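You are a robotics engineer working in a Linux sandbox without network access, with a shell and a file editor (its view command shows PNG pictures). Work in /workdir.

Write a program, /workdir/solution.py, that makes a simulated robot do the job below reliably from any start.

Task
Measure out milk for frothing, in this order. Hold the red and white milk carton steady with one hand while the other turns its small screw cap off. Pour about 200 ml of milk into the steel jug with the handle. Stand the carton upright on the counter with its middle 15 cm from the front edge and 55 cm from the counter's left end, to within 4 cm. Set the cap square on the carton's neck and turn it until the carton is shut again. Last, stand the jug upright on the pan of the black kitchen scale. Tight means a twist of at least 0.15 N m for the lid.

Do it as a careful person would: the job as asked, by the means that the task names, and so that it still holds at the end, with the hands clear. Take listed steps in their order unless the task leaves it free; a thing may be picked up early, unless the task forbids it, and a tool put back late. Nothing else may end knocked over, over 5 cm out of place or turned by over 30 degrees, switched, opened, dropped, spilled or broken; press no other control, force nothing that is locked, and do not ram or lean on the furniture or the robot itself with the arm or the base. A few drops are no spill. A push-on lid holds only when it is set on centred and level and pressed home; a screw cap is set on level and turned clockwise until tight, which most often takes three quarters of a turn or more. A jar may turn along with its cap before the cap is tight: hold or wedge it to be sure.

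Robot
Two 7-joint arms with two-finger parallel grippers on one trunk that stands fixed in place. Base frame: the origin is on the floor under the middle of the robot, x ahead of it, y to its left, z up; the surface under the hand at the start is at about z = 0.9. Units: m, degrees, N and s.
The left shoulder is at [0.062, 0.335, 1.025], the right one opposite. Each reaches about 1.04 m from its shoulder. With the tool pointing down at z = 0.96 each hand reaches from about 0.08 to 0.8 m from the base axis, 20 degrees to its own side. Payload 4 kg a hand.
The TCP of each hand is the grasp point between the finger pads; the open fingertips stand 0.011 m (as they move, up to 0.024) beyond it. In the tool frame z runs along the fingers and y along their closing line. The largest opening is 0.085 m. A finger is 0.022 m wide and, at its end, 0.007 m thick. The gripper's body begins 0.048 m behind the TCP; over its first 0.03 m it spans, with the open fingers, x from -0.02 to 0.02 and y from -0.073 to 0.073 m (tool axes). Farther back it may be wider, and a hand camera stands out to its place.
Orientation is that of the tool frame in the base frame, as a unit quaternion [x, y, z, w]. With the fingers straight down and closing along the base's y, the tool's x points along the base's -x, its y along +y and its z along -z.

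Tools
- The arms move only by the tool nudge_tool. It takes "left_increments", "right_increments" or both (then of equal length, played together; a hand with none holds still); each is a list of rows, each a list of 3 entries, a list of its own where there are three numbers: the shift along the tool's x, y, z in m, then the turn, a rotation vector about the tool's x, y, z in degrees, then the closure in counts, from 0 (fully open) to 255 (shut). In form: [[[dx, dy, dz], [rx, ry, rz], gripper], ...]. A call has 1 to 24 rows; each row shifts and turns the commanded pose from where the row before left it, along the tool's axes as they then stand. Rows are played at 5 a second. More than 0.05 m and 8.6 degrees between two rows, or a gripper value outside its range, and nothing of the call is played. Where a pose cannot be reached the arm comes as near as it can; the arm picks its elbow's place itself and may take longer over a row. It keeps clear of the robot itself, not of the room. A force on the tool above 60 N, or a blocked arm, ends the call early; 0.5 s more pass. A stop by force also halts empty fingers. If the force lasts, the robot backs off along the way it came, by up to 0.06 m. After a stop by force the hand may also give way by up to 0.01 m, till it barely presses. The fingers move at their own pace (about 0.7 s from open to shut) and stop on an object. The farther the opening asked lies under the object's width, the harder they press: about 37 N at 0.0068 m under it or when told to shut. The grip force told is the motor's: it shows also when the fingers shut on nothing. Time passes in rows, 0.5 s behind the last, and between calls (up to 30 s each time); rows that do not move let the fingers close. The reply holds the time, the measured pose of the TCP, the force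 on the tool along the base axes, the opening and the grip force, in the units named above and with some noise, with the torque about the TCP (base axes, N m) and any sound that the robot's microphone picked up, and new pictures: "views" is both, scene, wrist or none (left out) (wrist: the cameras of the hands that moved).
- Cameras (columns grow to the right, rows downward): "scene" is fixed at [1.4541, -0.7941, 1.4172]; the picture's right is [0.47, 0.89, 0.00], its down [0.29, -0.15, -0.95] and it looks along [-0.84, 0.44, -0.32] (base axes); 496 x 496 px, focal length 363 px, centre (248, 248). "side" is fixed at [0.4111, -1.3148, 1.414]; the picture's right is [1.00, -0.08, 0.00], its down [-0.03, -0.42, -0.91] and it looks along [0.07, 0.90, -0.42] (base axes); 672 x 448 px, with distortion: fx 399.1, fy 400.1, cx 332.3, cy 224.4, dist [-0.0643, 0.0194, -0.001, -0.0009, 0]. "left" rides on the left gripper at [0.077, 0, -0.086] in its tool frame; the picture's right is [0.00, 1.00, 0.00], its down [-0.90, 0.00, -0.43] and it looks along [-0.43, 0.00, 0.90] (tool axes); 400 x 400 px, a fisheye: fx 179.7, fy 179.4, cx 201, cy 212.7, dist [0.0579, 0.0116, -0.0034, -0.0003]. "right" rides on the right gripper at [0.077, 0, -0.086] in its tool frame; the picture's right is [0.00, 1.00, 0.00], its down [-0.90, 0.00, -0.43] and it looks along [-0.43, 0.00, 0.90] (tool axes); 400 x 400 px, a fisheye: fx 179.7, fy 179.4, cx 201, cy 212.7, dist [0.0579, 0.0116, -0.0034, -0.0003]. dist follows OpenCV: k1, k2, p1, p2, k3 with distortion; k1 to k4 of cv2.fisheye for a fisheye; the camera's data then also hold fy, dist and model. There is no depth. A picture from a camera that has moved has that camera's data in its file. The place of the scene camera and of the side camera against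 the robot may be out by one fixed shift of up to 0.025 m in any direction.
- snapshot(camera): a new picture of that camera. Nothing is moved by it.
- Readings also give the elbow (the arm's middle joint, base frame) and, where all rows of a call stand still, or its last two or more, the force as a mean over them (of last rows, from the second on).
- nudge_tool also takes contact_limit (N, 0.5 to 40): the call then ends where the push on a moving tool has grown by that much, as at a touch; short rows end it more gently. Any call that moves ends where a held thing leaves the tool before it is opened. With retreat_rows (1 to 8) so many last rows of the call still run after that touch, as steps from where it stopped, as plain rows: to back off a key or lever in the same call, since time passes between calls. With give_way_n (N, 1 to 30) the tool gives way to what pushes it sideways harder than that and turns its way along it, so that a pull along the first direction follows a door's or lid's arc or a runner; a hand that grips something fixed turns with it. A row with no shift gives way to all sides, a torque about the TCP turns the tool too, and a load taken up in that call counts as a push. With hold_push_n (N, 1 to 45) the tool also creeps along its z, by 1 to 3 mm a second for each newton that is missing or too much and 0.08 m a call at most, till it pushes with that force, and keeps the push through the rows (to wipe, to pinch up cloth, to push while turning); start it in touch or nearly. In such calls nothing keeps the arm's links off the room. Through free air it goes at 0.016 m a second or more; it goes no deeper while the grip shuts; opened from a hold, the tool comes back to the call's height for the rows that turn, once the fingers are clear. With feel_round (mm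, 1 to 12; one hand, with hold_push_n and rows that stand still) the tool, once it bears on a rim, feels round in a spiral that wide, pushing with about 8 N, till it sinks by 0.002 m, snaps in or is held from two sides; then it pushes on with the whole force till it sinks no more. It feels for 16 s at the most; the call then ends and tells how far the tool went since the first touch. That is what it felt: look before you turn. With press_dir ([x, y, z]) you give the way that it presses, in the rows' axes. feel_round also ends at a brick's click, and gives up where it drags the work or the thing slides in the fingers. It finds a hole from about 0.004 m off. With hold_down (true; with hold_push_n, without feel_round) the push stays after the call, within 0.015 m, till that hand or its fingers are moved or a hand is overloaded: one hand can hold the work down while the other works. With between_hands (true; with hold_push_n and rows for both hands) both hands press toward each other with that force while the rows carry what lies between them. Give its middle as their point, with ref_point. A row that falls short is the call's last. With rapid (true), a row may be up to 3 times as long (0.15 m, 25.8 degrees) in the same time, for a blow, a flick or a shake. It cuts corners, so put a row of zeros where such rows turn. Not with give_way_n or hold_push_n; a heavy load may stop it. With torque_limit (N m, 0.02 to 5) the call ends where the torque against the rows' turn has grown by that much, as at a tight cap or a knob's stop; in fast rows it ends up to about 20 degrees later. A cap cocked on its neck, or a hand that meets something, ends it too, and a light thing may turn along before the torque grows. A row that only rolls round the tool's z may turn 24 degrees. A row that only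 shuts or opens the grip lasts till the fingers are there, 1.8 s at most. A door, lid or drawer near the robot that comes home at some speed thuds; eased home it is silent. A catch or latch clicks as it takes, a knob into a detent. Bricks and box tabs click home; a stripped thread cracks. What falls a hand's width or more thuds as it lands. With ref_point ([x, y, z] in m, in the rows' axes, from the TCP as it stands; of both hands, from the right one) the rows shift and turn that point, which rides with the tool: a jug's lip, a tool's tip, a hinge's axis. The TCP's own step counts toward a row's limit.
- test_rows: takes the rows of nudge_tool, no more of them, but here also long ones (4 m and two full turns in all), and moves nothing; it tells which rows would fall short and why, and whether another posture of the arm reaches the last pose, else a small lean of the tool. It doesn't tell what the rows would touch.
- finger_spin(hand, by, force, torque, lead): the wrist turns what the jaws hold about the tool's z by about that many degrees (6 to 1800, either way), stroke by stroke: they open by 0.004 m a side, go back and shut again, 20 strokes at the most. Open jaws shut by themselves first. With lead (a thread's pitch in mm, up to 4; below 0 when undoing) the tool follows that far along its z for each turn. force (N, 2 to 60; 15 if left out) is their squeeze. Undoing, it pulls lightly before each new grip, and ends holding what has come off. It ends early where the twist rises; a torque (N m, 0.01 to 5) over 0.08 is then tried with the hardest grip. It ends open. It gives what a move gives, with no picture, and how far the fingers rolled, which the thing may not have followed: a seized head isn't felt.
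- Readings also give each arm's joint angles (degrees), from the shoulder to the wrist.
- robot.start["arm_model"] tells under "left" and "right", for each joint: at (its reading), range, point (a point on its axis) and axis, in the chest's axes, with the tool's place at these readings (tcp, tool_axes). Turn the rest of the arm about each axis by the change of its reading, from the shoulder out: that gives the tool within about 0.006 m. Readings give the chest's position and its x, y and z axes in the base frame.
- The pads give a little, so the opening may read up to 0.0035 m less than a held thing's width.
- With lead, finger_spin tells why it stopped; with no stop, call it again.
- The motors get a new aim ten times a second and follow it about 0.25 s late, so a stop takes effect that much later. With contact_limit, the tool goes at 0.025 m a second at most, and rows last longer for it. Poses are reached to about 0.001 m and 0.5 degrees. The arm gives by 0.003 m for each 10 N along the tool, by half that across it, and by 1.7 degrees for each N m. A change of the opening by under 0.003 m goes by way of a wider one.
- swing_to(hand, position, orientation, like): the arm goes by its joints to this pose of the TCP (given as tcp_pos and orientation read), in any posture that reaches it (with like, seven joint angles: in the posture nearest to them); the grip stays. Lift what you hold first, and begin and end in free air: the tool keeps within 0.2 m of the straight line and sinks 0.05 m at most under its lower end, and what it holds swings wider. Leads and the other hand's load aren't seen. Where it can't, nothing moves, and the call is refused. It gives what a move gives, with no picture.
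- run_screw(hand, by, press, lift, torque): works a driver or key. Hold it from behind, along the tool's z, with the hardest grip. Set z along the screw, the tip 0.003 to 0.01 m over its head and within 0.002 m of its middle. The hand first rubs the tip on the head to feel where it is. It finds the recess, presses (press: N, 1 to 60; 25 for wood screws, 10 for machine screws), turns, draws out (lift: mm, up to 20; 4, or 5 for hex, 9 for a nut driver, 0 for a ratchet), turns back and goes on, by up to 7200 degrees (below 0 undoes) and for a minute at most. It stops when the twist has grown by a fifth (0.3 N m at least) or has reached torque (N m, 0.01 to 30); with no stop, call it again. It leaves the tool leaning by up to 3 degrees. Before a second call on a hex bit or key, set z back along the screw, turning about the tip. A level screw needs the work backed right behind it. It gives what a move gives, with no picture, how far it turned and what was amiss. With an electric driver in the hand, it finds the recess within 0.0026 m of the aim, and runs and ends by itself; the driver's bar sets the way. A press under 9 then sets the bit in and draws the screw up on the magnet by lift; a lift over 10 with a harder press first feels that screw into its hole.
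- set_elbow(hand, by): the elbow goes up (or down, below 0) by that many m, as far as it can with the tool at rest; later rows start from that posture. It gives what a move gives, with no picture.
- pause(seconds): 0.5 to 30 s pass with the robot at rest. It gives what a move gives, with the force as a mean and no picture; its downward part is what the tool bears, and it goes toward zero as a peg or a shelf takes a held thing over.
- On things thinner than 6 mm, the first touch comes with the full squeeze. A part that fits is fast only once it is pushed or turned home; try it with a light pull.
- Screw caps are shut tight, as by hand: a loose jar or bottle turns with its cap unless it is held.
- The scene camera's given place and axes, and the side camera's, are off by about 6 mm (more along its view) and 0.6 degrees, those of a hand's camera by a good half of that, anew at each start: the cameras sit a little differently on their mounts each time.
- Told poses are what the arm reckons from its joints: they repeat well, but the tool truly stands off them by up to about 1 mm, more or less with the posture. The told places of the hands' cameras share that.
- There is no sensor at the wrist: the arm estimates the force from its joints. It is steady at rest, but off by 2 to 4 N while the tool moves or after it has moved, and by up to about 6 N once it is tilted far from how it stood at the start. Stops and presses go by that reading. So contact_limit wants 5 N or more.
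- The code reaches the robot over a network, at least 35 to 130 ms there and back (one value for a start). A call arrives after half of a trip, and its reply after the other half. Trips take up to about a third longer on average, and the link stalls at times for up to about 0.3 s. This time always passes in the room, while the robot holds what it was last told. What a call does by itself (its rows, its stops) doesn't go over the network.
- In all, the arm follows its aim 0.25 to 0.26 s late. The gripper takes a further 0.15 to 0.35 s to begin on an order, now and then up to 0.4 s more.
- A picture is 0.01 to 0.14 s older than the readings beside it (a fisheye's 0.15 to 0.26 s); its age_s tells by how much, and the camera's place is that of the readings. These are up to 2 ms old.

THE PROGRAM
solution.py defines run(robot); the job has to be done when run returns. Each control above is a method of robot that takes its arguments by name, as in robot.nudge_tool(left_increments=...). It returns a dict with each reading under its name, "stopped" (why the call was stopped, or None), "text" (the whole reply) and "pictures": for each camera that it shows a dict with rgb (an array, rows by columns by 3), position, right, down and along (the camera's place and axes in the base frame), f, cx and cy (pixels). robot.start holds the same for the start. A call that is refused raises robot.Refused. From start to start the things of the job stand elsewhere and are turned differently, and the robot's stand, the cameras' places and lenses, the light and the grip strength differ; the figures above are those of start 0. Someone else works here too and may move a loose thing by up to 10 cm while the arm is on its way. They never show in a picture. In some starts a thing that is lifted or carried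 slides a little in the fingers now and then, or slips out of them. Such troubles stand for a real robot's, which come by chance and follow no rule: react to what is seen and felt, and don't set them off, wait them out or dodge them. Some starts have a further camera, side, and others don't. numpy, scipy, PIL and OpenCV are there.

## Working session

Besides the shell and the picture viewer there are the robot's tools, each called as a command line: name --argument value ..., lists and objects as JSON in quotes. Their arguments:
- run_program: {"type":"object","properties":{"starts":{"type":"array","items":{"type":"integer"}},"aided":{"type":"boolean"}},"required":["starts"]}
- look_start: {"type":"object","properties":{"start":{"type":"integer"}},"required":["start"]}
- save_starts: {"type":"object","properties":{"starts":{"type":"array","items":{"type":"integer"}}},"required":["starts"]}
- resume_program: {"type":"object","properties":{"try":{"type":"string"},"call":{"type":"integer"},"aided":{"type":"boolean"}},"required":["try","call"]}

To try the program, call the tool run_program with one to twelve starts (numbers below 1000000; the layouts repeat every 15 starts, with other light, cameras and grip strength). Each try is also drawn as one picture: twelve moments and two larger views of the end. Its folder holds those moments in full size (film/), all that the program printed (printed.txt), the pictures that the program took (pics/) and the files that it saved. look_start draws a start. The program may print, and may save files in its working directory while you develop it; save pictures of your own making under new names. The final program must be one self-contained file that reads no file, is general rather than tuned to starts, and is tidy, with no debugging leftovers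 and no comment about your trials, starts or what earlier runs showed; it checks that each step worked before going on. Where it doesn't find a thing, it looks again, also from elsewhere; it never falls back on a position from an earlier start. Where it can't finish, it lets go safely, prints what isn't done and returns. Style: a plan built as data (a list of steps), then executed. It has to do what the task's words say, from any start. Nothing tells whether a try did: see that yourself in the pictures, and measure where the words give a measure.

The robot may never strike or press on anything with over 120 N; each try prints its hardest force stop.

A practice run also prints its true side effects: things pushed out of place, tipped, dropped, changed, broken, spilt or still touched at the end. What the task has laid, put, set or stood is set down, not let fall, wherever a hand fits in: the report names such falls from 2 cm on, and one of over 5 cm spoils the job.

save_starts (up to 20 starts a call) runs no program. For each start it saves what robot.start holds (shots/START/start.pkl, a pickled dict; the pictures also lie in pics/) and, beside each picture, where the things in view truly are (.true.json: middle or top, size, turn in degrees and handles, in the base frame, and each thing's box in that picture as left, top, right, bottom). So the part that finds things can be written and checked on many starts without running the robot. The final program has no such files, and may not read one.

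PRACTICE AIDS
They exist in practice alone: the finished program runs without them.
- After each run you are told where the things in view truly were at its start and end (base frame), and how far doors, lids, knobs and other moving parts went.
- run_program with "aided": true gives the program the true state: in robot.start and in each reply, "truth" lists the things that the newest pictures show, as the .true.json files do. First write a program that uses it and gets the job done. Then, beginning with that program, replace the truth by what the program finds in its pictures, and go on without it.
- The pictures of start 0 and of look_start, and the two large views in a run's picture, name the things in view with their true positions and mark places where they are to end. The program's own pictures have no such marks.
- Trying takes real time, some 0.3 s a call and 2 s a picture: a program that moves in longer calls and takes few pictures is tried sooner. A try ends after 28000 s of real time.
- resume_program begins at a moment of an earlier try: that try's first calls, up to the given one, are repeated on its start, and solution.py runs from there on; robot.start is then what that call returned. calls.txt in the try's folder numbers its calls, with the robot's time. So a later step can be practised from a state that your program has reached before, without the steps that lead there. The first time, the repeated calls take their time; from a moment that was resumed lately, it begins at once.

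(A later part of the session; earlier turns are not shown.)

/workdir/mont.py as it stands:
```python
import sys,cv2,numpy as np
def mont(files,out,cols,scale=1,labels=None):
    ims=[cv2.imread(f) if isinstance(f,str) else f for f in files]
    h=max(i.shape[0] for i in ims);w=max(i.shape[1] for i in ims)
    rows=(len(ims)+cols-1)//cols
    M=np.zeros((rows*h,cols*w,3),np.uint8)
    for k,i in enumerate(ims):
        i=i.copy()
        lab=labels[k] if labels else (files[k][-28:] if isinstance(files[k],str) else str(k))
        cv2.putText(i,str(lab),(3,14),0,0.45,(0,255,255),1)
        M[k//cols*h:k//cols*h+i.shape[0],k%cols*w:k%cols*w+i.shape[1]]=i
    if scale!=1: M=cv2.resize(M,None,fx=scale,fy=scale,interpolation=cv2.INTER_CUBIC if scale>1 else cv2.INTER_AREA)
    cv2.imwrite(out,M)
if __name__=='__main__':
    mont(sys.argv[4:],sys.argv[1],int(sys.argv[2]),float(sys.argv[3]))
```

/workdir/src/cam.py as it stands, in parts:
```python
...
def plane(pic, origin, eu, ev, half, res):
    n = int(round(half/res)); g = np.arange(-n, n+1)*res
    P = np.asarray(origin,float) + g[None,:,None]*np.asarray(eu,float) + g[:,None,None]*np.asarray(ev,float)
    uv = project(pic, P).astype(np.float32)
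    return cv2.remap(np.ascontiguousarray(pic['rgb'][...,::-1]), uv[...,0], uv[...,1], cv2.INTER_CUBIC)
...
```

run_program --starts '[1,2,3,4,5,13]' --aided true

```text
start 1: the program ran to its end; ended at 256 s after 124 calls; force stops 0; side effects: none; picture: runs/011_start1/film.png
truly, at the start (base frame, m): milk carton middle [0.521, -0.415, 1.016], turned -138.0 degrees; steel milk jug middle [0.509, 0.088, 0.955], turned 109.0 degrees; counter front strip top [0.48, -0.4, 0.9], turned -90.0 degrees; kitchen scale pan top [0.768, 0.099, 0.918], turned -90.0 degrees; lid middle [0.521, -0.415, 1.131], turned -138.0 degrees; kitchen scale tare button middle [0.664, 0.044, 0.919], slid to -0.0 (shut 0.0, open 0.002)
truly, at the end (base frame, m): milk carton middle [0.5, -0.301, 1.016], turned -135.0 degrees; steel milk jug middle [0.78, 0.114, 0.973], turned 52.0 degrees; counter front strip top [0.48, -0.4, 0.9], turned -90.0 degrees; kitchen scale pan top [0.768, 0.099, 0.918], turned -90.0 degrees; kitchen scale tare button middle [0.664, 0.044, 0.919], slid to -0.0 (shut 0.0, open 0.002); kitchen scale middle [0.75, 0.099, 0.909], turned -90.0 degrees; cup lid middle [0.67, -0.081, 0.906], turned -75.0 degrees; cup lid middle [0.78, -0.066, 0.906], turned 10.0 degrees; paper cup middle [0.695, -0.206, 0.959], turned -80.0 degrees; left counter drawer middle [0.537, -0.068, 0.744], slid to 0.0 (shut 0.0, open 0.38); plastic cup middle [0.82, -0.191, 0.959], turned -40.0 degrees; sponge middle [0.95, 0.129, 0.916]; steel spoon pot middle [0.97, 0.039, 0.95], turned -90.0 degrees; lid middle [0.5, -0.301, 1.131], turned -164.0 degrees; paper cup middle [0.68, -0.321, 0.959], turned -100.0 degrees; plastic cup middle [0.805, -0.311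, 0.959], turned -90.0 degrees
truly, parts that move: kitchen scale tare button slides from 0 (shut) to 2 (open) mm: -0 at the start, -0 to -0 on the way, -0 at the end; left tray key slides from 0 (shut) to 2 (open) mm: -0 at the start, -0 to -0 on the way, -0 at the end; middle tray key slides from 0 (shut) to 2 (open) mm: -0 at the start, -0 to -0 on the way, -0 at the end; right tray key slides from 0 (shut) to 2 (open) mm: -0 at the start, -0 to -0 on the way, -0 at the end; pump switch turns from 0 (shut) to 90 (open) degrees: 90 at the start, 90 to 90 on the way, 90 at the end; ice key slides from 0 (shut) to 2 (open) mm: -0 at the start, -0 to -0 on the way, -0 at the end; cold water key slides from 0 (shut) to 2 (open) mm: -0 at the start, -0 to -0 on the way, -0 at the end; hot tap key slides from 0 (shut) to 2 (open) mm: -0 at the start, -0 to -0 on the way, -0 at the end
, -0.301, 1.016], -135.0, 0), 'steel milk jug': ([0.537, -0.055, 0.955], 53.0, 0), 'lid': ([0.5, -0.301, 1.131], -164.0, 0)}
  . 240.0 nudge r (5s) P[0.5258, -0.07, 0.9967] J[20, 16, 2, 132, -141, 30, 156] F[-2.7, 1.8, 0.2] w0.0853 g0.1 head pan, tilt: [-13.4, 44.3]
  . 241.7 nudge r (4s) P[0.5251, -0.0707, 0.9973] J[21, 16, 2, 133, -142, 31, 157] F[-2.4, 1.9, -1.8] w0.0732 g40.8 head pan, tilt: [-13.4, 44.3]
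touch False 0.0732
  . 243.0 nudge r (3s) P[0.5263, -0.0705, 1.0266] J[18, 12, -1, 130, -132, 25, 147] F[-2.7, 2.6, -4.5] w0.0732 g40.5 head pan, tilt: [-13.4, 44.3]
  . snap 37 j_up (1s) {'milk carton': ([0.5, -0.301, 1.016], -135.0, 0), 'steel milk jug': ([0.538, -0.055, 0.984], 52.0, 0), 'lid': ([0.5, -0.301, 1.131], -164.0, 0)}
  . 245.6 nudge r (6s) P[0.5982, 0.0591, 1.0276] J[39, 24, 8, 109, -143, 14, 145] F[-2.9, 0.6, -4.4] w0.0732 g40.8 head pan, tilt: [-13.4, 44.3]
  . snap 38 scale (2s) {'milk carton': ([0.5, -0.301, 1.016], -135.0, 0), 'steel milk jug': ([0.61, 0.074, 0.985], 52.0, 0), 'lid': ([0.5, -0.301, 1.131], -164.0, 0)}
  . 248.6 nudge r (6s) P[0.7683, 0.0984, 1.0279] J[10, 48, -35, 73, -123, -10, 147] F[-3.1, 1.7, -4.5] w0.0732 g40.5 head pan, tilt: [-13.4, 44.3]
  . snap 39 j_over (2s) {'milk carton': ([0.5, -0.301, 1.016], -135.0, 0), 'steel milk jug': ([0.781, 0.113, 0.986], 52.0, 1)}
  . 250.9 nudge r (6s) P[0.7677, 0.0988, 1.0152] J[10, 49, -34, 73, -122, -10, 147] F[-1.9, 2.3, -3.4] w0.0732 g40.8 head pan, tilt: [-13.4, 44.3] | stopped in row 6 (right hand): the force on the tool changed by as much as was asked; the commanded pose now lies on the row's line, as far along as the tool got
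  . 252.0 nudge r (3s) P[0.7678, 0.0988, 1.0156] J[10, 49, -34, 73, -121, -10, 147] F[-2.0, 1.9, -1.9] w0.0853 g0.1 head pan, tilt: [-13.4, 44.3]
  . 253.7 nudge r (3s) P[0.709, 0.0501, 1.063] J[3, 37, -38, 87, -122, -8, 143] F[-2.1, 1.5, -0.8] w0.0853 g0.1 head pan, tilt: [-13.4, 44.3]
  . snap 40 j_done (2s) {'milk carton': ([0.5, -0.301, 1.016], -135.0, 0), 'steel milk jug': ([0.78, 0.114, 0.973], 52.0, 0), 'lid': ([0.5, -0.301, 1.131], -164.0, 0)}
  . 256.3 nudge r (4s) P[0.6146, 0.0706, 1.0336] J[39, 30, -9, 87, -128, -33, 112] F[-2.0, 2.8, 0.2] w0.0853 g0.1 head pan, tilt: [-13.4, 44.3]
  . snap 41 display (1s) {'milk carton': ([0.5, -0.301, 1.016], -135.0, 0), 'steel milk jug': ([0.78, 0.114, 0.973], 52.0, 0), 'lid': ([0.5, -0.301, 1.131], -164.0, 0)}
real 975.1487965583801




























































end

start 2: the program ran to its end; ended at 256 s after 125 calls; force stops 0; side effects: none; picture: runs/011_start2/film.png
truly, at the start (base frame, m): milk carton middle [0.514, -0.305, 1.016], turned -112.0 degrees; steel milk jug middle [0.411, -0.071, 0.955], turned 102.0 degrees; counter front strip top [0.48, -0.35, 0.9], turned -90.0 degrees; kitchen scale pan top [0.768, 0.151, 0.918], turned -90.0 degrees; lid middle [0.514, -0.305, 1.131], turned -112.0 degrees; cup lid middle [0.67, -0.029, 0.906], turned -75.0 degrees
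truly, at the end (base frame, m): milk carton middle [0.501, -0.25, 1.016], turned -135.0 degrees; steel milk jug middle [0.781, 0.166, 0.973], turned 52.0 degrees; counter front strip top [0.48, -0.35, 0.9], turned -90.0 degrees; kitchen scale pan top [0.768, 0.151, 0.918], turned -90.0 degrees; kitchen scale tare button middle [0.664, 0.096, 0.919], slid to -0.0 (shut 0.0, open 0.002); kitchen scale middle [0.75, 0.151, 0.909], turned -90.0 degrees; cup lid middle [0.67, -0.029, 0.906], turned -75.0 degrees; cup lid middle [0.78, -0.014, 0.906], turned 10.0 degrees; paper cup middle [0.695, -0.154, 0.959], turned -80.0 degrees; left counter drawer middle [0.537, -0.018, 0.744], slid to 0.0 (shut 0.0, open 0.38); plastic cup middle [0.82, -0.139, 0.959], turned -40.0 degrees; sponge middle [0.95, 0.181, 0.916]; steel spoon pot middle [0.97, 0.091, 0.95], turned -90.0 degrees; lid middle [0.501, -0.25, 1.131], turned -164.0 degrees; paper cup middle [0.68, -0.269, 0.959], turned -100.0 degrees; plastic cup middle [0.805, -0.259, 0.959], turned -90.0 degrees
truly, parts that move: left tray key slides from 0 (shut) to 2 (open) mm: -0 at the start, -0 to -0 on the way, -0 at the end; kitchen scale tare button slides from 0 (shut) to 2 (open) mm: -0 at the start, -0 to -0 on the way, -0 at the end; middle tray key slides from 0 (shut) to 2 (open) mm: -0 at the start, -0 to -0 on the way, -0 at the end; right tray key slides from 0 (shut) to 2 (open) mm: -0 at the start, -0 to -0 on the way, -0 at the end; ice key slides from 0 (shut) to 2 (open) mm: -0 at the start, -0 to -0 on the way, -0 at the end; cold water key slides from 0 (shut) to 2 (open) mm: -0 at the start, -0 to -0 on the way, -0 at the end; pump switch turns from 0 (shut) to 90 (open) degrees: 90 at the start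, 90 to 90 on the way, 90 at the end; hot tap key slides from 0 (shut) to 2 (open) mm: -0 at the start, -0 to -0 on the way, -0 at the end
, 1.1058] J[22, 16, -13, 79, 2, 70, 5] F[-2.6, -0.8, 1.6] w0.0847 g0.1 
  . snap 35 j_top2 (2s) {'milk carton': ([0.501, -0.25, 1.016], -135.0, 0), 'steel milk jug': ([0.536, -0.005, 0.955], 52.0, 0), 'lid': ([0.501, -0.25, 1.131], -164.0, 0)}
  . 233.5 nudge r (7s) P[0.4783, -0.057, 1.0341] J[36, 6, 11, 136, -143, 23, 152] F[-0.1, 1.2, 2.1] w0.0847 g0.1 
  . snap 36 j_ready (2s) {'milk carton': ([0.501, -0.25, 1.016], -135.0, 0), 'steel milk jug': ([0.536, -0.005, 0.955], 52.0, 0), 'lid': ([0.501, -0.25, 1.131], -164.0, 0)}
  . 236.8 nudge r (5s) P[0.5241, -0.0199, 0.9969] J[42, 18, 17, 130, -148, 29, 155] F[-0.6, 0.0, 1.7] w0.0847 g0.0 
  . 238.5 nudge r (4s) P[0.5239, -0.0201, 0.9972] J[42, 18, 17, 130, -148, 29, 155] F[-0.8, 0.5, 2.1] w0.0733 g30.4 
touch False 0.0733
  . 240.4 nudge r (4s) P[0.5236, -0.0201, 1.0259] J[40, 14, 15, 128, -143, 23, 150] F[-1.6, 0.7, -3.1] w0.0733 g30.6 
  . snap 37 j_up (2s) {'milk carton': ([0.501, -0.25, 1.016], -135.0, 0), 'steel milk jug': ([0.536, -0.005, 0.984], 52.0, 0), 'lid': ([0.501, -0.25, 1.131], -164.0, 0)}
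  . 243.9 nudge r (7s) P[0.6003, 0.1103, 1.0285] J[48, 28, 14, 104, -144, 12, 141] F[-1.4, -0.4, -3.5] w0.0733 g30.7 
  . snap 38 scale (2s) {'milk carton': ([0.501, -0.25, 1.016], -135.0, 0), 'steel milk jug': ([0.613, 0.126, 0.986], 52.0, 1), 'lid': ([0.501, -0.25, 1.131], -164.0, 0)}
  . 247.8 nudge r (11s) P[0.7668, 0.1511, 1.0273] J[18, 50, -29, 66, -133, -13, 153] F[-1.3, 0.2, -1.1] w0.0733 g31.0 
  . snap 39 j_over (2s) {'milk carton': ([0.501, -0.25, 1.016], -135.0, 0), 'steel milk jug': ([0.779, 0.166, 0.985], 52.0, 0)}
  . 249.6 nudge r (5s) P[0.7682, 0.1505, 1.0152] J[19, 50, -26, 67, -132, -10, 151] F[-0.7, -0.4, 2.1] w0.0733 g30.7 
  . 252.3 nudge r (7s) P[0.7693, 0.1499, 1.0142] J[19, 50, -27, 67, -132, -10, 151] F[-3.2, 0.7, -0.2] w0.0851 g0.1 
  . 253.9 nudge r (2s) P[0.708, 0.1017, 1.055] J[16, 38, -24, 83, -130, -6, 145] F[-1.6, 1.5, -0.5] w0.0851 g0.1 
  . snap 40 j_done (1s) {'milk carton': ([0.501, -0.25, 1.016], -135.0, 0), 'steel milk jug': ([0.781, 0.166, 0.973], 52.0, 0), 'lid': ([0.501, -0.25, 1.131], -164.0, 0)}
  . 255.8 nudge r (3s) P[0.614, 0.1232, 1.0348] J[48, 34, -1, 78, -136, -37, 117] F[-0.8, -0.1, 1.5] w0.0851 g0.0 
  . snap 41 display (2s) {'milk carton': ([0.501, -0.25, 1.016], -135.0, 0), 'steel milk jug': ([0.781, 0.166, 0.973], 52.0, 0), 'lid': ([0.501, -0.25, 1.131], -164.0, 0)}
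real 984.2970852851868




























































end

start 3: the program ran to its end; ended at 263 s after 125 calls; force stops 0; side effects: none; picture: runs/011_start3/film.png
truly, at the start (base frame, m): milk carton middle [0.531, -0.274, 1.016], turned -18.0 degrees; steel milk jug middle [0.477, -0.004, 0.955], turned -42.0 degrees; counter front strip top [0.48, -0.4, 0.9], turned -90.0 degrees; kitchen scale pan top [0.768, 0.104, 0.918], turned -90.0 degrees; lid middle [0.531, -0.274, 1.131], turned -18.0 degrees
truly, at the end (base frame, m): milk carton middle [0.502, -0.301, 1.016], turned -45.0 degrees; steel milk jug middle [0.781, 0.121, 0.973], turned 52.0 degrees; counter front strip top [0.48, -0.4, 0.9], turned -90.0 degrees; kitchen scale pan top [0.768, 0.104, 0.918], turned -90.0 degrees; kitchen scale tare button middle [0.664, 0.049, 0.919], slid to -0.0 (shut 0.0, open 0.002); kitchen scale middle [0.75, 0.104, 0.909], turned -90.0 degrees; cup lid middle [0.67, -0.076, 0.906], turned -75.0 degrees; cup lid middle [0.78, -0.061, 0.906], turned 10.0 degrees; paper cup middle [0.695, -0.201, 0.959], turned -80.0 degrees; left counter drawer middle [0.537, -0.068, 0.744], slid to 0.0 (shut 0.0, open 0.38); plastic cup middle [0.82, -0.186, 0.959], turned -40.0 degrees; sponge middle [0.95, 0.134, 0.916]; steel spoon pot middle [0.97, 0.044, 0.95], turned -90.0 degrees; lid middle [0.502, -0.301, 1.131], turned -73.0 degrees; paper cup middle [0.68, -0.316, 0.959], turned -100.0 degrees; plastic cup middle [0.805, -0.306, 0.959], turned -90.0 degrees
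truly, parts that move: kitchen scale tare button slides from 0 (shut) to 2 (open) mm: -0 at the start, -0 to -0 on the way, -0 at the end; left tray key slides from 0 (shut) to 2 (open) mm: -0 at the start, -0 to -0 on the way, -0 at the end; middle tray key slides from 0 (shut) to 2 (open) mm: -0 at the start, -0 to -0 on the way, -0 at the end; ice key slides from 0 (shut) to 2 (open) mm: -0 at the start, -0 to -0 on the way, -0 at the end; right tray key slides from 0 (shut) to 2 (open) mm: -0 at the start, -0 to -0 on the way, -0 at the end; cold water key slides from 0 (shut) to 2 (open) mm: -0 at the start, -0 to -0 on the way, -0 at the end; pump switch turns from 0 (shut) to 90 (open) degrees: 90 at the start, 90 to 90 on the way, 90 at the end; hot tap key slides from 0 (shut) to 2 (open) mm: -0 at the start, -0 to -0 on the way, -0 at the end
([0.536, -0.056, 0.955], 52.0, 0), 'lid': ([0.502, -0.301, 1.131], -73.0, 0)}
  . 241.7 nudge r (5s) P[0.4787, -0.1087, 1.0335] J[6, 4, -7, 138, -125, 28, 144] F[-2.9, -1.2, -1.6] w0.0851 g0.0 
  . snap 36 j_ready (1s) {'milk carton': ([0.502, -0.301, 1.016], -45.0, 0), 'steel milk jug': ([0.536, -0.056, 0.955], 52.0, 0), 'lid': ([0.502, -0.301, 1.131], -73.0, 0)}
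  . 245.1 nudge r (4s) P[0.5238, -0.0723, 0.9976] J[19, 16, 0, 133, -142, 30, 157] F[-1.5, -1.6, -1.0] w0.0851 g0.3 
  . 246.9 nudge r (4s) P[0.5235, -0.0721, 0.9978] J[19, 16, 0, 133, -142, 30, 157] F[-0.9, -1.1, -1.6] w0.0733 g34.4 
touch False 0.0733
  . 248.3 nudge r (2s) P[0.5242, -0.0717, 1.0263] J[17, 11, -2, 130, -136, 25, 150] F[-1.9, -0.5, -7.5] w0.0733 g33.7 
  . snap 37 j_up (1s) {'milk carton': ([0.502, -0.301, 1.016], -45.0, 0), 'steel milk jug': ([0.537, -0.055, 0.984], 52.0, 1), 'lid': ([0.502, -0.301, 1.131], -73.0, 0)}
  . 251.1 nudge r (17s) P[0.5979, 0.0641, 1.0267] J[40, 25, 8, 109, -140, 14, 142] F[-2.1, -0.7, -5.7] w0.0733 g34.5 
  . snap 38 scale (2s) {'milk carton': ([0.502, -0.301, 1.016], -45.0, 0), 'steel milk jug': ([0.611, 0.08, 0.984], 53.0, 0), 'lid': ([0.502, -0.301, 1.131], -73.0, 0)}
  . 254.9 nudge r (15s) P[0.7675, 0.1035, 1.0281] J[11, 48, -33, 72, -127, -11, 150] F[-3.2, -1.0, -5.6] w0.0733 g34.4 
  . snap 39 j_over (2s) {'milk carton': ([0.502, -0.301, 1.016], -45.0, 0), 'steel milk jug': ([0.781, 0.12, 0.986], 52.0, 1)}
  . 257.3 nudge r (6s) P[0.767, 0.1052, 1.0156] J[12, 48, -30, 73, -126, -8, 148] F[-1.2, -1.7, -2.3] w0.0733 g34.1 stopped in row 6 (right hand): the force on the tool changed by as much as was asked; the commanded pose now lies on the row's line, as far along as the tool got
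  . 259.2 nudge r (4s) P[0.7687, 0.1031, 1.015] J[12, 48, -30, 73, -126, -8, 148] F[-1.4, -0.8, -1.8] w0.0851 g0.1 
  . 260.8 nudge r (4s) P[0.7078, 0.0566, 1.0636] J[5, 37, -35, 86, -125, -7, 145] F[-0.5, 0.0, -1.7] w0.0851 g0.1 
  . snap 40 j_done (2s) {'milk carton': ([0.502, -0.301, 1.016], -45.0, 0), 'steel milk jug': ([0.781, 0.121, 0.973], 52.0, 0), 'lid': ([0.502, -0.301, 1.131], -73.0, 0)}
  . 262.6 nudge r (3s) P[0.6148, 0.0747, 1.0357] J[42, 29, -5, 87, -131, -32, 114] F[-0.1, -1.5, -1.7] w0.0851 g0.0 
  . snap 41 display (2s) {'milk carton': ([0.502, -0.301, 1.016], -45.0, 0), 'steel milk jug': ([0.781, 0.121, 0.973], 52.0, 0), 'lid': ([0.502, -0.301, 1.131], -73.0, 0)}
real 985.2826743125916




























































end

start 4: the program ran to its end; ended at 276 s after 125 calls; force stops 0; side effects: none; picture: runs/011_start4/film.png
truly, at the start (base frame, m): milk carton middle [0.553, -0.309, 1.016], turned 173.0 degrees; steel milk jug middle [0.498, 0.0, 0.955], turned 83.0 degrees; counter front strip top [0.53, -0.4, 0.9], turned -90.0 degrees; kitchen scale pan top [0.818, 0.098, 0.918], turned -90.0 degrees; lid middle [0.553, -0.309, 1.131], turned 172.0 degrees
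truly, at the end (base frame, m): milk carton middle [0.552, -0.302, 1.016], turned 135.0 degrees; steel milk jug middle [0.83, 0.114, 0.973], turned 51.0 degrees; counter front strip top [0.53, -0.4, 0.9], turned -90.0 degrees; kitchen scale pan top [0.818, 0.098, 0.918], turned -90.0 degrees; kitchen scale tare button middle [0.714, 0.043, 0.919], slid to -0.0 (shut 0.0, open 0.002); kitchen scale middle [0.8, 0.098, 0.909], turned -90.0 degrees; cup lid middle [0.72, -0.082, 0.906], turned -75.0 degrees; cup lid middle [0.83, -0.067, 0.906], turned 10.0 degrees; paper cup middle [0.745, -0.207, 0.959], turned -80.0 degrees; left counter drawer middle [0.587, -0.068, 0.744], slid to 0.0 (shut 0.0, open 0.38); plastic cup middle [0.87, -0.192, 0.959], turned -40.0 degrees; sponge middle [1.0, 0.128, 0.916]; steel spoon pot middle [1.02, 0.038, 0.95], turned -90.0 degrees; lid middle [0.552, -0.302, 1.131], turned -31.0 degrees; paper cup middle [0.73, -0.322, 0.959], turned -100.0 degrees; plastic cup middle [0.855, -0.312, 0.959], turned -90.0 degrees
truly, parts that move: left tray key slides from 0 (shut) to 2 (open) mm: -0 at the start, -0 to -0 on the way, -0 at the end; middle tray key slides from 0 (shut) to 2 (open) mm: -0 at the start, -0 to -0 on the way, -0 at the end; ice key slides from 0 (shut) to 2 (open) mm: -0 at the start, -0 to -0 on the way, -0 at the end; right tray key slides from 0 (shut) to 2 (open) mm: -0 at the start, -0 to -0 on the way, -0 at the end; cold water key slides from 0 (shut) to 2 (open) mm: -0 at the start, -0 to -0 on the way, -0 at the end; pump switch turns from 0 (shut) to 90 (open) degrees: 90 at the start, 90 to 90 on the way, 90 at the end; hot tap key slides from 0 (shut) to 2 (open) mm: -0 at the start, -0 to -0 on the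 way, -0 at the end; kitchen scale tare button slides from 0 (shut) to 2 (open) mm: -0 at the start, -0 to -0 on the way, -0 at the end
04, 1.1071] J[15, 13, -13, 83, 0, 70, 12] F[0.8, 0.5, 0.8] w0.0851 g0.1 
  . snap 35 j_top2 (2s) {'milk carton': ([0.552, -0.302, 1.016], 135.0, 0), 'steel milk jug': ([0.537, -0.055, 0.955], 52.0, 0), 'lid': ([0.552, -0.302, 1.131], -31.0, 0)}
  . 253.4 nudge r (5s) P[0.4797, -0.108, 1.0343] J[11, 4, -2, 137, -124, 28, 142] F[-0.9, -0.1, -1.5] w0.0851 g0.1 
  . snap 36 j_ready (1s) {'milk carton': ([0.552, -0.302, 1.016], 135.0, 0), 'steel milk jug': ([0.537, -0.055, 0.955], 52.0, 0), 'lid': ([0.552, -0.302, 1.131], -31.0, 0)}
  . 256.9 nudge r (5s) P[0.5249, -0.0708, 0.9963] J[25, 16, 7, 133, -141, 32, 156] F[-0.5, 0.3, -1.1] w0.0851 g0.0 
  . 258.6 nudge r (4s) P[0.5252, -0.071, 0.9968] J[25, 16, 7, 133, -141, 32, 156] F[-0.5, 1.0, -1.6] w0.0732 g28.3 
touch False 0.0732
  . 260.0 nudge r (3s) P[0.5252, -0.0708, 1.0266] J[22, 11, 4, 130, -130, 26, 145] F[-1.1, 2.4, -5.4] w0.0732 g28.4 
  . snap 37 j_up (2s) {'milk carton': ([0.552, -0.302, 1.016], 135.0, 0), 'steel milk jug': ([0.538, -0.055, 0.985], 51.0, 0), 'lid': ([0.552, -0.302, 1.131], -31.0, 0)}
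  . 263.9 nudge r (13s) P[0.6477, 0.059, 1.0284] J[28, 29, -2, 101, -134, 10, 141] F[-1.1, 1.4, -5.5] w0.0732 g28.1 
  . snap 38 scale (2s) {'milk carton': ([0.552, -0.302, 1.016], 135.0, 0), 'steel milk jug': ([0.661, 0.074, 0.987], 51.0, 0), 'lid': ([0.552, -0.302, 1.131], -31.0, 0)}
  . 267.1 nudge r (8s) P[0.8187, 0.0973, 1.0262] J[6, 57, -47, 60, -124, -20, 161] F[-1.6, -1.2, -5.1] w0.0732 g28.8 
  . snap 39 j_over (2s) {'milk carton': ([0.552, -0.302, 1.016], 135.0, 0), 'steel milk jug': ([0.832, 0.113, 0.984], 51.0, 1)}
  . 269.0 nudge r (4s) P[0.8171, 0.0985, 1.015] J[7, 57, -45, 61, -122, -18, 158] F[-1.8, -1.0, 0.3] w0.0732 g28.2 
  . 271.1 nudge r (6s) P[0.8171, 0.0985, 1.0151] J[7, 57, -45, 61, -122, -18, 158] F[-1.7, -0.1, -1.1] w0.0851 g0.1 
  . 272.8 nudge r (4s) P[0.7599, 0.0489, 1.0561] J[-1, 46, -47, 76, -122, -15, 153] F[-1.4, 0.2, -0.7] w0.0851 g0.1 
  . snap 40 j_done (2s) {'milk carton': ([0.552, -0.302, 1.016], 135.0, 0), 'steel milk jug': ([0.83, 0.114, 0.973], 51.0, 0), 'lid': ([0.552, -0.302, 1.131], -31.0, 0)}
  . 275.5 nudge r (4s) P[0.6644, 0.0693, 1.0343] J[29, 35, -20, 79, -125, -37, 116] F[0.1, 0.3, -2.6] w0.0851 g0.1 
  . snap 41 display (2s) {'milk carton': ([0.552, -0.302, 1.016], 135.0, 0), 'steel milk jug': ([0.83, 0.114, 0.973], 51.0, 0), 'lid': ([0.552, -0.302, 1.131], -31.0, 0)}
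real 1032.9815640449524




























































end

start 5: the program ran to its end; ended at 263 s after 125 calls; force stops 0; side effects: none; picture: runs/011_start5/film.png
truly, at the start (base frame, m): milk carton middle [0.524, -0.27, 1.016], turned 44.0 degrees; steel milk jug middle [0.489, -0.12, 0.955], turned 179.0 degrees; counter front strip top [0.48, -0.4, 0.9], turned -90.0 degrees; kitchen scale pan top [0.768, 0.103, 0.918], turned -90.0 degrees; lid middle [0.524, -0.27, 1.131], turned 44.0 degrees; kitchen scale tare button middle [0.664, 0.048, 0.919], slid to -0.0 (shut 0.0, open 0.002)
truly, at the end (base frame, m): milk carton middle [0.501, -0.301, 1.016], turned 45.0 degrees; steel milk jug middle [0.78, 0.119, 0.973], turned 52.0 degrees; counter front strip top [0.48, -0.4, 0.9], turned -90.0 degrees; kitchen scale pan top [0.768, 0.103, 0.918], turned -90.0 degrees; kitchen scale tare button middle [0.664, 0.048, 0.919], slid to -0.0 (shut 0.0, open 0.002); kitchen scale middle [0.75, 0.103, 0.909], turned -90.0 degrees; cup lid middle [0.67, -0.077, 0.906], turned -75.0 degrees; cup lid middle [0.78, -0.062, 0.906], turned 10.0 degrees; paper cup middle [0.695, -0.202, 0.959], turned -80.0 degrees; plastic cup middle [0.82, -0.187, 0.959], turned -40.0 degrees; sponge middle [0.95, 0.133, 0.916]; steel spoon pot middle [0.97, 0.043, 0.95], turned -90.0 degrees; lid middle [0.501, -0.301, 1.131], turned 17.0 degrees; paper cup middle [0.68, -0.317, 0.959], turned -100.0 degrees; plastic cup middle [0.805, -0.307, 0.959], turned -90.0 degrees
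truly, parts that move: kitchen scale tare button slides from 0 (shut) to 2 (open) mm: -0 at the start, -0 to -0 on the way, -0 at the end; left tray key slides from 0 (shut) to 2 (open) mm: -0 at the start, -0 to -0 on the way, -0 at the end; middle tray key slides from 0 (shut) to 2 (open) mm: -0 at the start, -0 to -0 on the way, -0 at the end; ice key slides from 0 (shut) to 2 (open) mm: -0 at the start, -0 to -0 on the way, -0 at the end; right tray key slides from 0 (shut) to 2 (open) mm: -0 at the start, -0 to -0 on the way, -0 at the end; cold water key slides from 0 (shut) to 2 (open) mm: -0 at the start, -0 to -0 on the way, -0 at the end; pump switch turns from 0 (shut) to 90 (open) degrees: 90 at the start, 90 to 90 on the way, 90 at the end; hot tap key slides from 0 (shut) to 2 (open) mm: -0 at the start, -0 to -0 on the way, -0 at the end
38.7 nudge r (3s) P[0.4847, -0.1005, 1.1058] J[17, 13, -12, 83, -1, 70, 12] F[0.4, 2.8, 0.2] w0.0851 g0.1 
  . snap 35 j_top2 (1s) {'milk carton': ([0.501, -0.301, 1.016], 45.0, 0), 'steel milk jug': ([0.537, -0.054, 0.955], 52.0, 0), 'lid': ([0.501, -0.301, 1.131], 17.0, 0)}
  . 242.2 nudge r (5s) P[0.4799, -0.1073, 1.0338] J[14, 4, 1, 138, -127, 28, 144] F[1.2, 2.6, 0.3] w0.0851 g0.1 
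  . snap 36 j_ready (1s) {'milk carton': ([0.501, -0.301, 1.016], 45.0, 0), 'steel milk jug': ([0.537, -0.054, 0.955], 52.0, 0), 'lid': ([0.501, -0.301, 1.131], 17.0, 0)}
  . 245.6 nudge r (5s) P[0.5251, -0.0696, 0.9963] J[21, 16, 3, 133, -143, 31, 158] F[0.7, 1.8, 2.3] w0.0851 g0.0 
  . 247.3 nudge r (4s) P[0.525, -0.0698, 0.9964] J[21, 16, 3, 133, -143, 31, 158] F[0.3, 1.6, 2.1] w0.0731 g36.5 
touch False 0.0731
  . 248.5 nudge r (3s) P[0.5248, -0.0697, 1.027] J[18, 12, -1, 130, -132, 25, 146] F[2.5, 0.5, -2.0] w0.0731 g36.6 
  . snap 37 j_up (1s) {'milk carton': ([0.501, -0.301, 1.016], 45.0, 0), 'steel milk jug': ([0.537, -0.053, 0.986], 52.0, 1), 'lid': ([0.501, -0.301, 1.131], 17.0, 0)}
  . 251.3 nudge r (6s) P[0.5985, 0.0644, 1.0269] J[41, 25, 10, 109, -143, 14, 145] F[1.6, 2.0, -3.8] w0.0731 g36.4 
  . snap 38 scale (1s) {'milk carton': ([0.501, -0.301, 1.016], 45.0, 0), 'steel milk jug': ([0.611, 0.08, 0.985], 52.0, 0), 'lid': ([0.501, -0.301, 1.131], 17.0, 0)}
  . 255.1 nudge r (8s) P[0.7679, 0.1022, 1.0278] J[9, 49, -37, 72, -119, -12, 145] F[1.6, 1.9, -3.2] w0.0731 g36.2 
  . snap 39 j_over (1s) {'milk carton': ([0.501, -0.301, 1.016], 45.0, 0), 'steel milk jug': ([0.78, 0.119, 0.987], 52.0, 1)}
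  . 257.0 nudge r (5s) P[0.7681, 0.103, 1.0144] J[10, 49, -34, 73, -118, -10, 143] F[1.0, 2.5, 0.6] w0.0731 g36.7 
  . 259.7 nudge r (7s) P[0.768, 0.1031, 1.0133] J[10, 49, -34, 73, -118, -10, 143] F[1.4, 2.3, -0.6] w0.0851 g0.0 
  . 261.3 nudge r (3s) P[0.7098, 0.0525, 1.0554] J[3, 38, -37, 87, -117, -7, 139] F[0.0, 2.4, 0.3] w0.0851 g0.1 
  . snap 40 j_done (1s) {'milk carton': ([0.501, -0.301, 1.016], 45.0, 0), 'steel milk jug': ([0.78, 0.119, 0.973], 52.0, 0), 'lid': ([0.501, -0.301, 1.131], 17.0, 0)}
  . 263.2 nudge r (3s) P[0.6142, 0.075, 1.0349] J[37, 30, -14, 87, -124, -35, 110] F[-0.3, 1.3, -1.1] w0.0851 g0.0 
  . snap 41 display (1s) {'milk carton': ([0.501, -0.301, 1.016], 45.0, 0), 'steel milk jug': ([0.78, 0.119, 0.973], 52.0, 0), 'lid': ([0.501, -0.301, 1.131], 17.0, 0)}
real 981.5878946781158




























































end

start 13: the program ran to its end; ended at 252 s after 125 calls; force stops 0; side effects: none; picture: runs/011_start13/film.png
truly, at the start (base frame, m): milk carton middle [0.582, -0.4, 1.016], turned -112.0 degrees; steel milk jug middle [0.479, -0.001, 0.955], turned -21.0 degrees; counter front strip top [0.53, -0.4, 0.9], turned -90.0 degrees; kitchen scale pan top [0.818, 0.096, 0.918], turned -90.0 degrees; lid middle [0.582, -0.4, 1.131], turned -112.0 degrees
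truly, at the end (base frame, m): milk carton middle [0.553, -0.302, 1.016], turned -135.0 degrees; steel milk jug middle [0.831, 0.111, 0.973], turned 52.0 degrees; counter front strip top [0.53, -0.4, 0.9], turned -90.0 degrees; kitchen scale pan top [0.818, 0.096, 0.918], turned -90.0 degrees; kitchen scale tare button middle [0.714, 0.041, 0.919], slid to -0.0 (shut 0.0, open 0.002); kitchen scale middle [0.8, 0.096, 0.909], turned -90.0 degrees; cup lid middle [0.72, -0.084, 0.906], turned -75.0 degrees; cup lid middle [0.83, -0.069, 0.906], turned 10.0 degrees; paper cup middle [0.745, -0.209, 0.959], turned -80.0 degrees; left counter drawer middle [0.587, -0.068, 0.744], slid to 0.0 (shut 0.0, open 0.38); plastic cup middle [0.87, -0.194, 0.959], turned -40.0 degrees; sponge middle [1.0, 0.126, 0.916]; steel spoon pot middle [1.02, 0.036, 0.95], turned -90.0 degrees; lid middle [0.553, -0.302, 1.131], turned -164.0 degrees; paper cup middle [0.73, -0.324, 0.959], turned -100.0 degrees; plastic cup middle [0.855, -0.314, 0.959], turned -90.0 degrees
truly, parts that move: left tray key slides from 0 (shut) to 2 (open) mm: -0 at the start, -0 to -0 on the way, -0 at the end; middle tray key slides from 0 (shut) to 2 (open) mm: -0 at the start, -0 to -0 on the way, -0 at the end; right tray key slides from 0 (shut) to 2 (open) mm: -0 at the start, -0 to -0 on the way, -0 at the end; pump switch turns from 0 (shut) to 90 (open) degrees: 90 at the start, 90 to 90 on the way, 90 at the end; ice key slides from 0 (shut) to 2 (open) mm: -0 at the start, -0 to -0 on the way, -0 at the end; cold water key slides from 0 (shut) to 2 (open) mm: -0 at the start, -0 to -0 on the way, -0 at the end; hot tap key slides from 0 (shut) to 2 (open) mm: -0 at the start, -0 to -0 on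 the way, -0 at the end; soda key slides from 0 (shut) to 2 (open) mm: -0 at the start, -0 to -0 on the way, -0 at the end
4, -4, 137, -125, 28, 143] F[-2.5, 0.4, -1.0] w0.0852 g0.0 head pan, tilt: [-16.3, 50.3]
  . snap 36 j_ready (2s) {'milk carton': ([0.553, -0.302, 1.016], -135.0, 0), 'steel milk jug': ([0.537, -0.054, 0.955], 52.0, 0), 'lid': ([0.553, -0.302, 1.131], -164.0, 0)}
  . 234.0 nudge r (5s) P[0.5245, -0.0696, 0.9969] J[23, 16, 4, 133, -142, 31, 156] F[-0.8, 0.1, -0.4] w0.0852 g0.0 head pan, tilt: [-16.3, 50.3]
  . 235.6 nudge r (4s) P[0.5241, -0.0697, 0.9972] J[23, 16, 4, 133, -142, 31, 156] F[-1.7, 0.2, 0.0] w0.0732 g31.2 head pan, tilt: [-16.3, 50.3]
touch False 0.0732
  . 236.8 nudge r (3s) P[0.5259, -0.0693, 1.0268] J[20, 12, 2, 130, -134, 25, 148] F[-0.3, 0.1, -6.5] w0.0732 g31.2 head pan, tilt: [-16.3, 50.3]
  . snap 37 j_up (2s) {'milk carton': ([0.553, -0.302, 1.016], -135.0, 0), 'steel milk jug': ([0.538, -0.054, 0.985], 52.0, 0), 'lid': ([0.553, -0.302, 1.131], -164.0, 0)}
  . 240.5 nudge r (8s) P[0.6468, 0.0565, 1.0262] J[27, 29, -4, 102, -135, 11, 143] F[0.8, 0.2, -4.6] w0.0732 g32.2 head pan, tilt: [-16.3, 50.3]
  . snap 38 scale (1s) {'milk carton': ([0.553, -0.302, 1.016], -135.0, 0), 'steel milk jug': ([0.66, 0.072, 0.984], 53.0, 1), 'lid': ([0.553, -0.302, 1.131], -164.0, 0)}
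  . 244.2 nudge r (12s) P[0.8185, 0.096, 1.0279] J[6, 57, -47, 60, -126, -20, 162] F[-0.7, -0.6, -4.6] w0.0732 g31.3 head pan, tilt: [-16.3, 50.3]
  . snap 39 j_over (2s) {'milk carton': ([0.553, -0.302, 1.016], -135.0, 0), 'steel milk jug': ([0.831, 0.112, 0.986], 52.0, 0)}
  . 246.0 nudge r (5s) P[0.818, 0.0961, 1.0149] J[7, 57, -44, 61, -124, -18, 159] F[-0.6, 0.1, 1.0] w0.0732 g31.6 head pan, tilt: [-16.3, 50.3]
  . 248.8 nudge r (6s) P[0.8183, 0.0962, 1.0141] J[7, 57, -45, 61, -124, -18, 159] F[-1.9, -0.5, -2.7] w0.0852 g0.0 head pan, tilt: [-16.3, 50.3]
  . 250.5 nudge r (4s) P[0.7591, 0.0458, 1.0547] J[-1, 46, -46, 77, -123, -14, 154] F[-0.9, -0.7, -0.6] w0.0852 g0.1 head pan, tilt: [-16.3, 50.3]
  . snap 40 j_done (2s) {'milk carton': ([0.553, -0.302, 1.016], -135.0, 0), 'steel milk jug': ([0.831, 0.111, 0.973], 52.0, 0), 'lid': ([0.553, -0.302, 1.131], -164.0, 0)}
  . 252.3 nudge r (3s) P[0.6643, 0.0678, 1.0351] J[30, 35, -18, 80, -125, -36, 116] F[-1.6, 0.3, -1.6] w0.0852 g0.1 head pan, tilt: [-16.3, 50.3]
  . snap 41 display (1s) {'milk carton': ([0.553, -0.302, 1.016], -135.0, 0), 'steel milk jug': ([0.831, 0.111, 0.973], 52.0, 0), 'lid': ([0.553, -0.302, 1.131], -164.0, 0)}
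real 950.7089338302612




























































end
```

```bash
cd /workdir && cat > t6.py <<'E'
import sys,glob,pickle,numpy as np
sys.path.insert(0,'src')
from cam import *
from mont import mont
ims=[];labs=[]
for d in sorted(glob.glob(sys.argv[1])):
    for tag in ('scaleA','display'):
        f=glob.glob(d+f'/snap*_{tag}.pkl')[0]; s=pickle.load(open(f,'rb'))
        T={t['name']:t for t in s['truth']}
        S=np.array(T['kitchen scale pan']['top'])
        ims.append(plane(s['pic'],S+[-0.095,0,0],[0,-1,0],[-1,0,0],0.08,0.0005)[80:240]); labs.append(d[-7:]+tag)
mont(ims,'v/a.png',4,1,labs)
E
python3 t6.py 'runs/011*'; grep -h -E "MOVED|REFUSED|slid|slip|thud|sound|left the" runs/011*/printed.txt | cut -c1-200 | head; grep -h finge runs/011*/printed.txt | cut -c1-20,100-260
```

```text
  . 123.9 finge r (9 w0.0267 g40.7 head pan, tilt: [-13.4, 44.3] | fingers rolled: -341.0 | strokes: 4 | stopped: it has come off its thread and is still held
  . 208.6 finge r (7412 g0.0 head pan, tilt: [-13.4, 44.3] | fingers rolled: 259.0 | strokes: 4 | stopped: the twist at the wrist rose to the torque asked for
  . 118.5 finge r (94] w0.0268 g31.2 head pan, tilt: [-16.3, 50.3] | fingers rolled: -351.0 | strokes: 4 | stopped: it has come off its thread and is still held
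  . 201.8 finge r (7w0.0413 g0.0 head pan, tilt: [-16.3, 50.3] | fingers rolled: 259.0 | strokes: 4 | stopped: the twist at the wrist rose to the torque asked for
  . 119.2 finge r (11] w0.0268 g30.6 fingers rolled: -351.0 | strokes: 4 | stopped: it has come off its thread and is still held
  . 204.6 finge r (8.0407 g0.1 fingers rolled: 249.0 | strokes: 4 | stopped: the twist at the wrist rose to the torque asked for
  . 125.3 finge r (1 -1.2] w0.0268 g34.8 fingers rolled: -371.0 | strokes: 4 | stopped: it has come off its thread and is still held
  . 212.6 finge r (88] w0.0407 g0.2 fingers rolled: 249.0 | strokes: 4 | stopped: the twist at the wrist rose to the torque asked for
  . 124.2 finge r (90.1] w0.0268 g28.9 fingers rolled: -361.0 | strokes: 4 | stopped: it has come off its thread and is still held
  . 225.2 finge r (1 w0.0412 g0.1 fingers rolled: 401.0 | strokes: 5 | stopped: the twist at the wrist rose to the torque asked for
  . 129.6 finge r (9] w0.0269 g36.8 fingers rolled: -341.0 | strokes: 4 | stopped: it has come off its thread and is still held
  . 213.5 finge r (80.0412 g0.1 fingers rolled: 259.0 | strokes: 4 | stopped: the twist at the wrist rose to the torque asked for
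```

View /workdir/v/a.png

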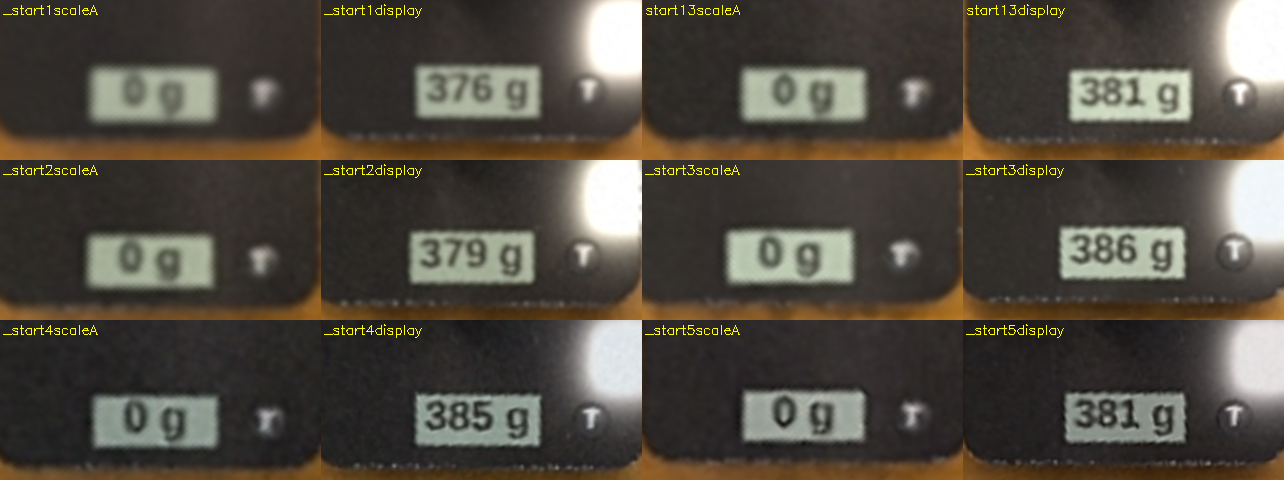

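```bash
cd /workdir && cat > ss.py <<'E'
import sys,glob,pickle,numpy as np,re
from mont import mont
d=sys.argv[1]; pat=sys.argv[2]; cols=int(sys.argv[3]); sc=float(sys.argv[4]); rows=int(sys.argv[5]) if len(sys.argv)>5 else 400
F=[f for f in sorted(glob.glob(d+'/snap*.pkl')) if re.search(pat,f.split('/')[-1])]
mont([np.ascontiguousarray(pickle.load(open(f,'rb'))['pic']['rgb'][:rows,:,::-1]) for f in F],'v/a.png',cols,sc,[f.split('/')[-2].split('start')[1]+' '+f.split('/')[-1][5:-4] for f in F])
E
python3 ss.py 'runs/011*' 'survey' 4 1 330
```

```text
(no output)
```

View /workdir/v/a.png

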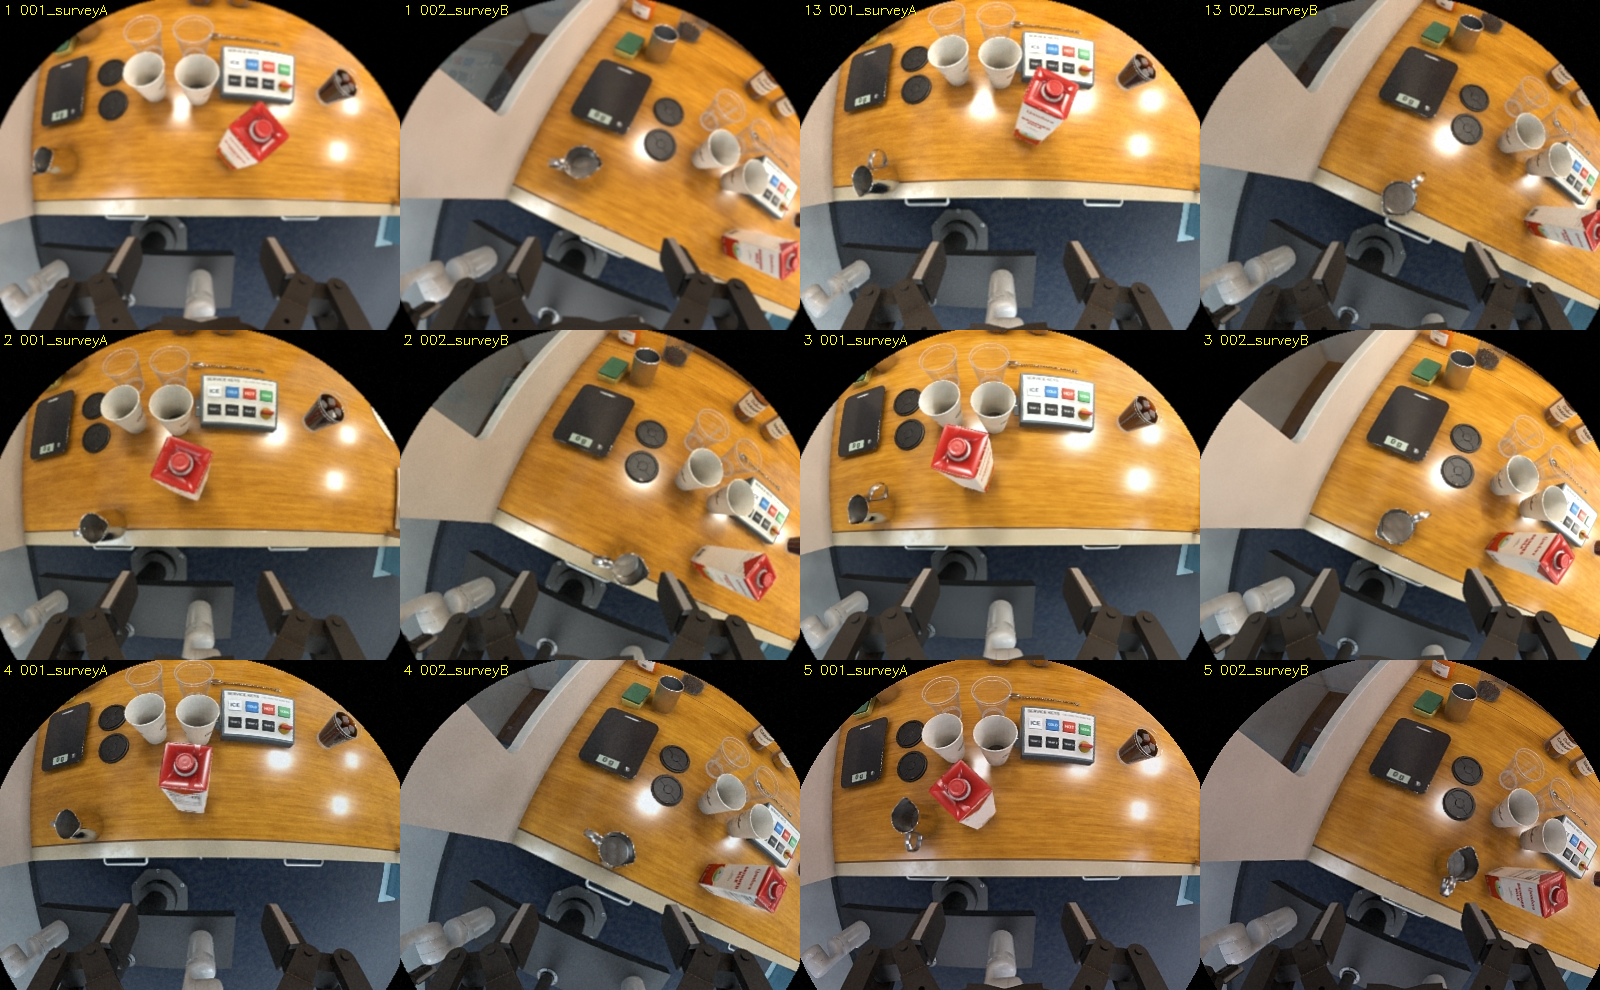

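```bash
cd /workdir && cat > t7.py <<'E'
import sys,glob,pickle,numpy as np,re
sys.path.insert(0,'src')
from cam import *
from mont import mont
ims=[];labs=[]
for f in sorted(glob.glob(sys.argv[1]+'/snap*.pkl')):
    if not re.search(sys.argv[2],f): continue
    s=pickle.load(open(f,'rb')); T={t['name']:t for t in s['truth']}
    if 'steel milk jug' not in T: continue
    t=T['steel milk jug']; y=np.radians(t['yaw']); j=np.array(t['centre'][:2])-0.0195*np.array([np.cos(y),np.sin(y)])
    h=float(sys.argv[3])
    ims.append(plane(s['pic'],[*j,t['centre'][2]+0.055],[0,-1,0],[-1,0,0],h,h/int(sys.argv[5]))); labs.append(f.split('start')[1].replace('/snap_',' ')[:-4])
mont(ims,'v/a.png',int(sys.argv[4]),1,labs)
E
python3 t7.py 'runs/01[01]*' 'j_top' 0.1 7 110
```

```text
(no output)
```

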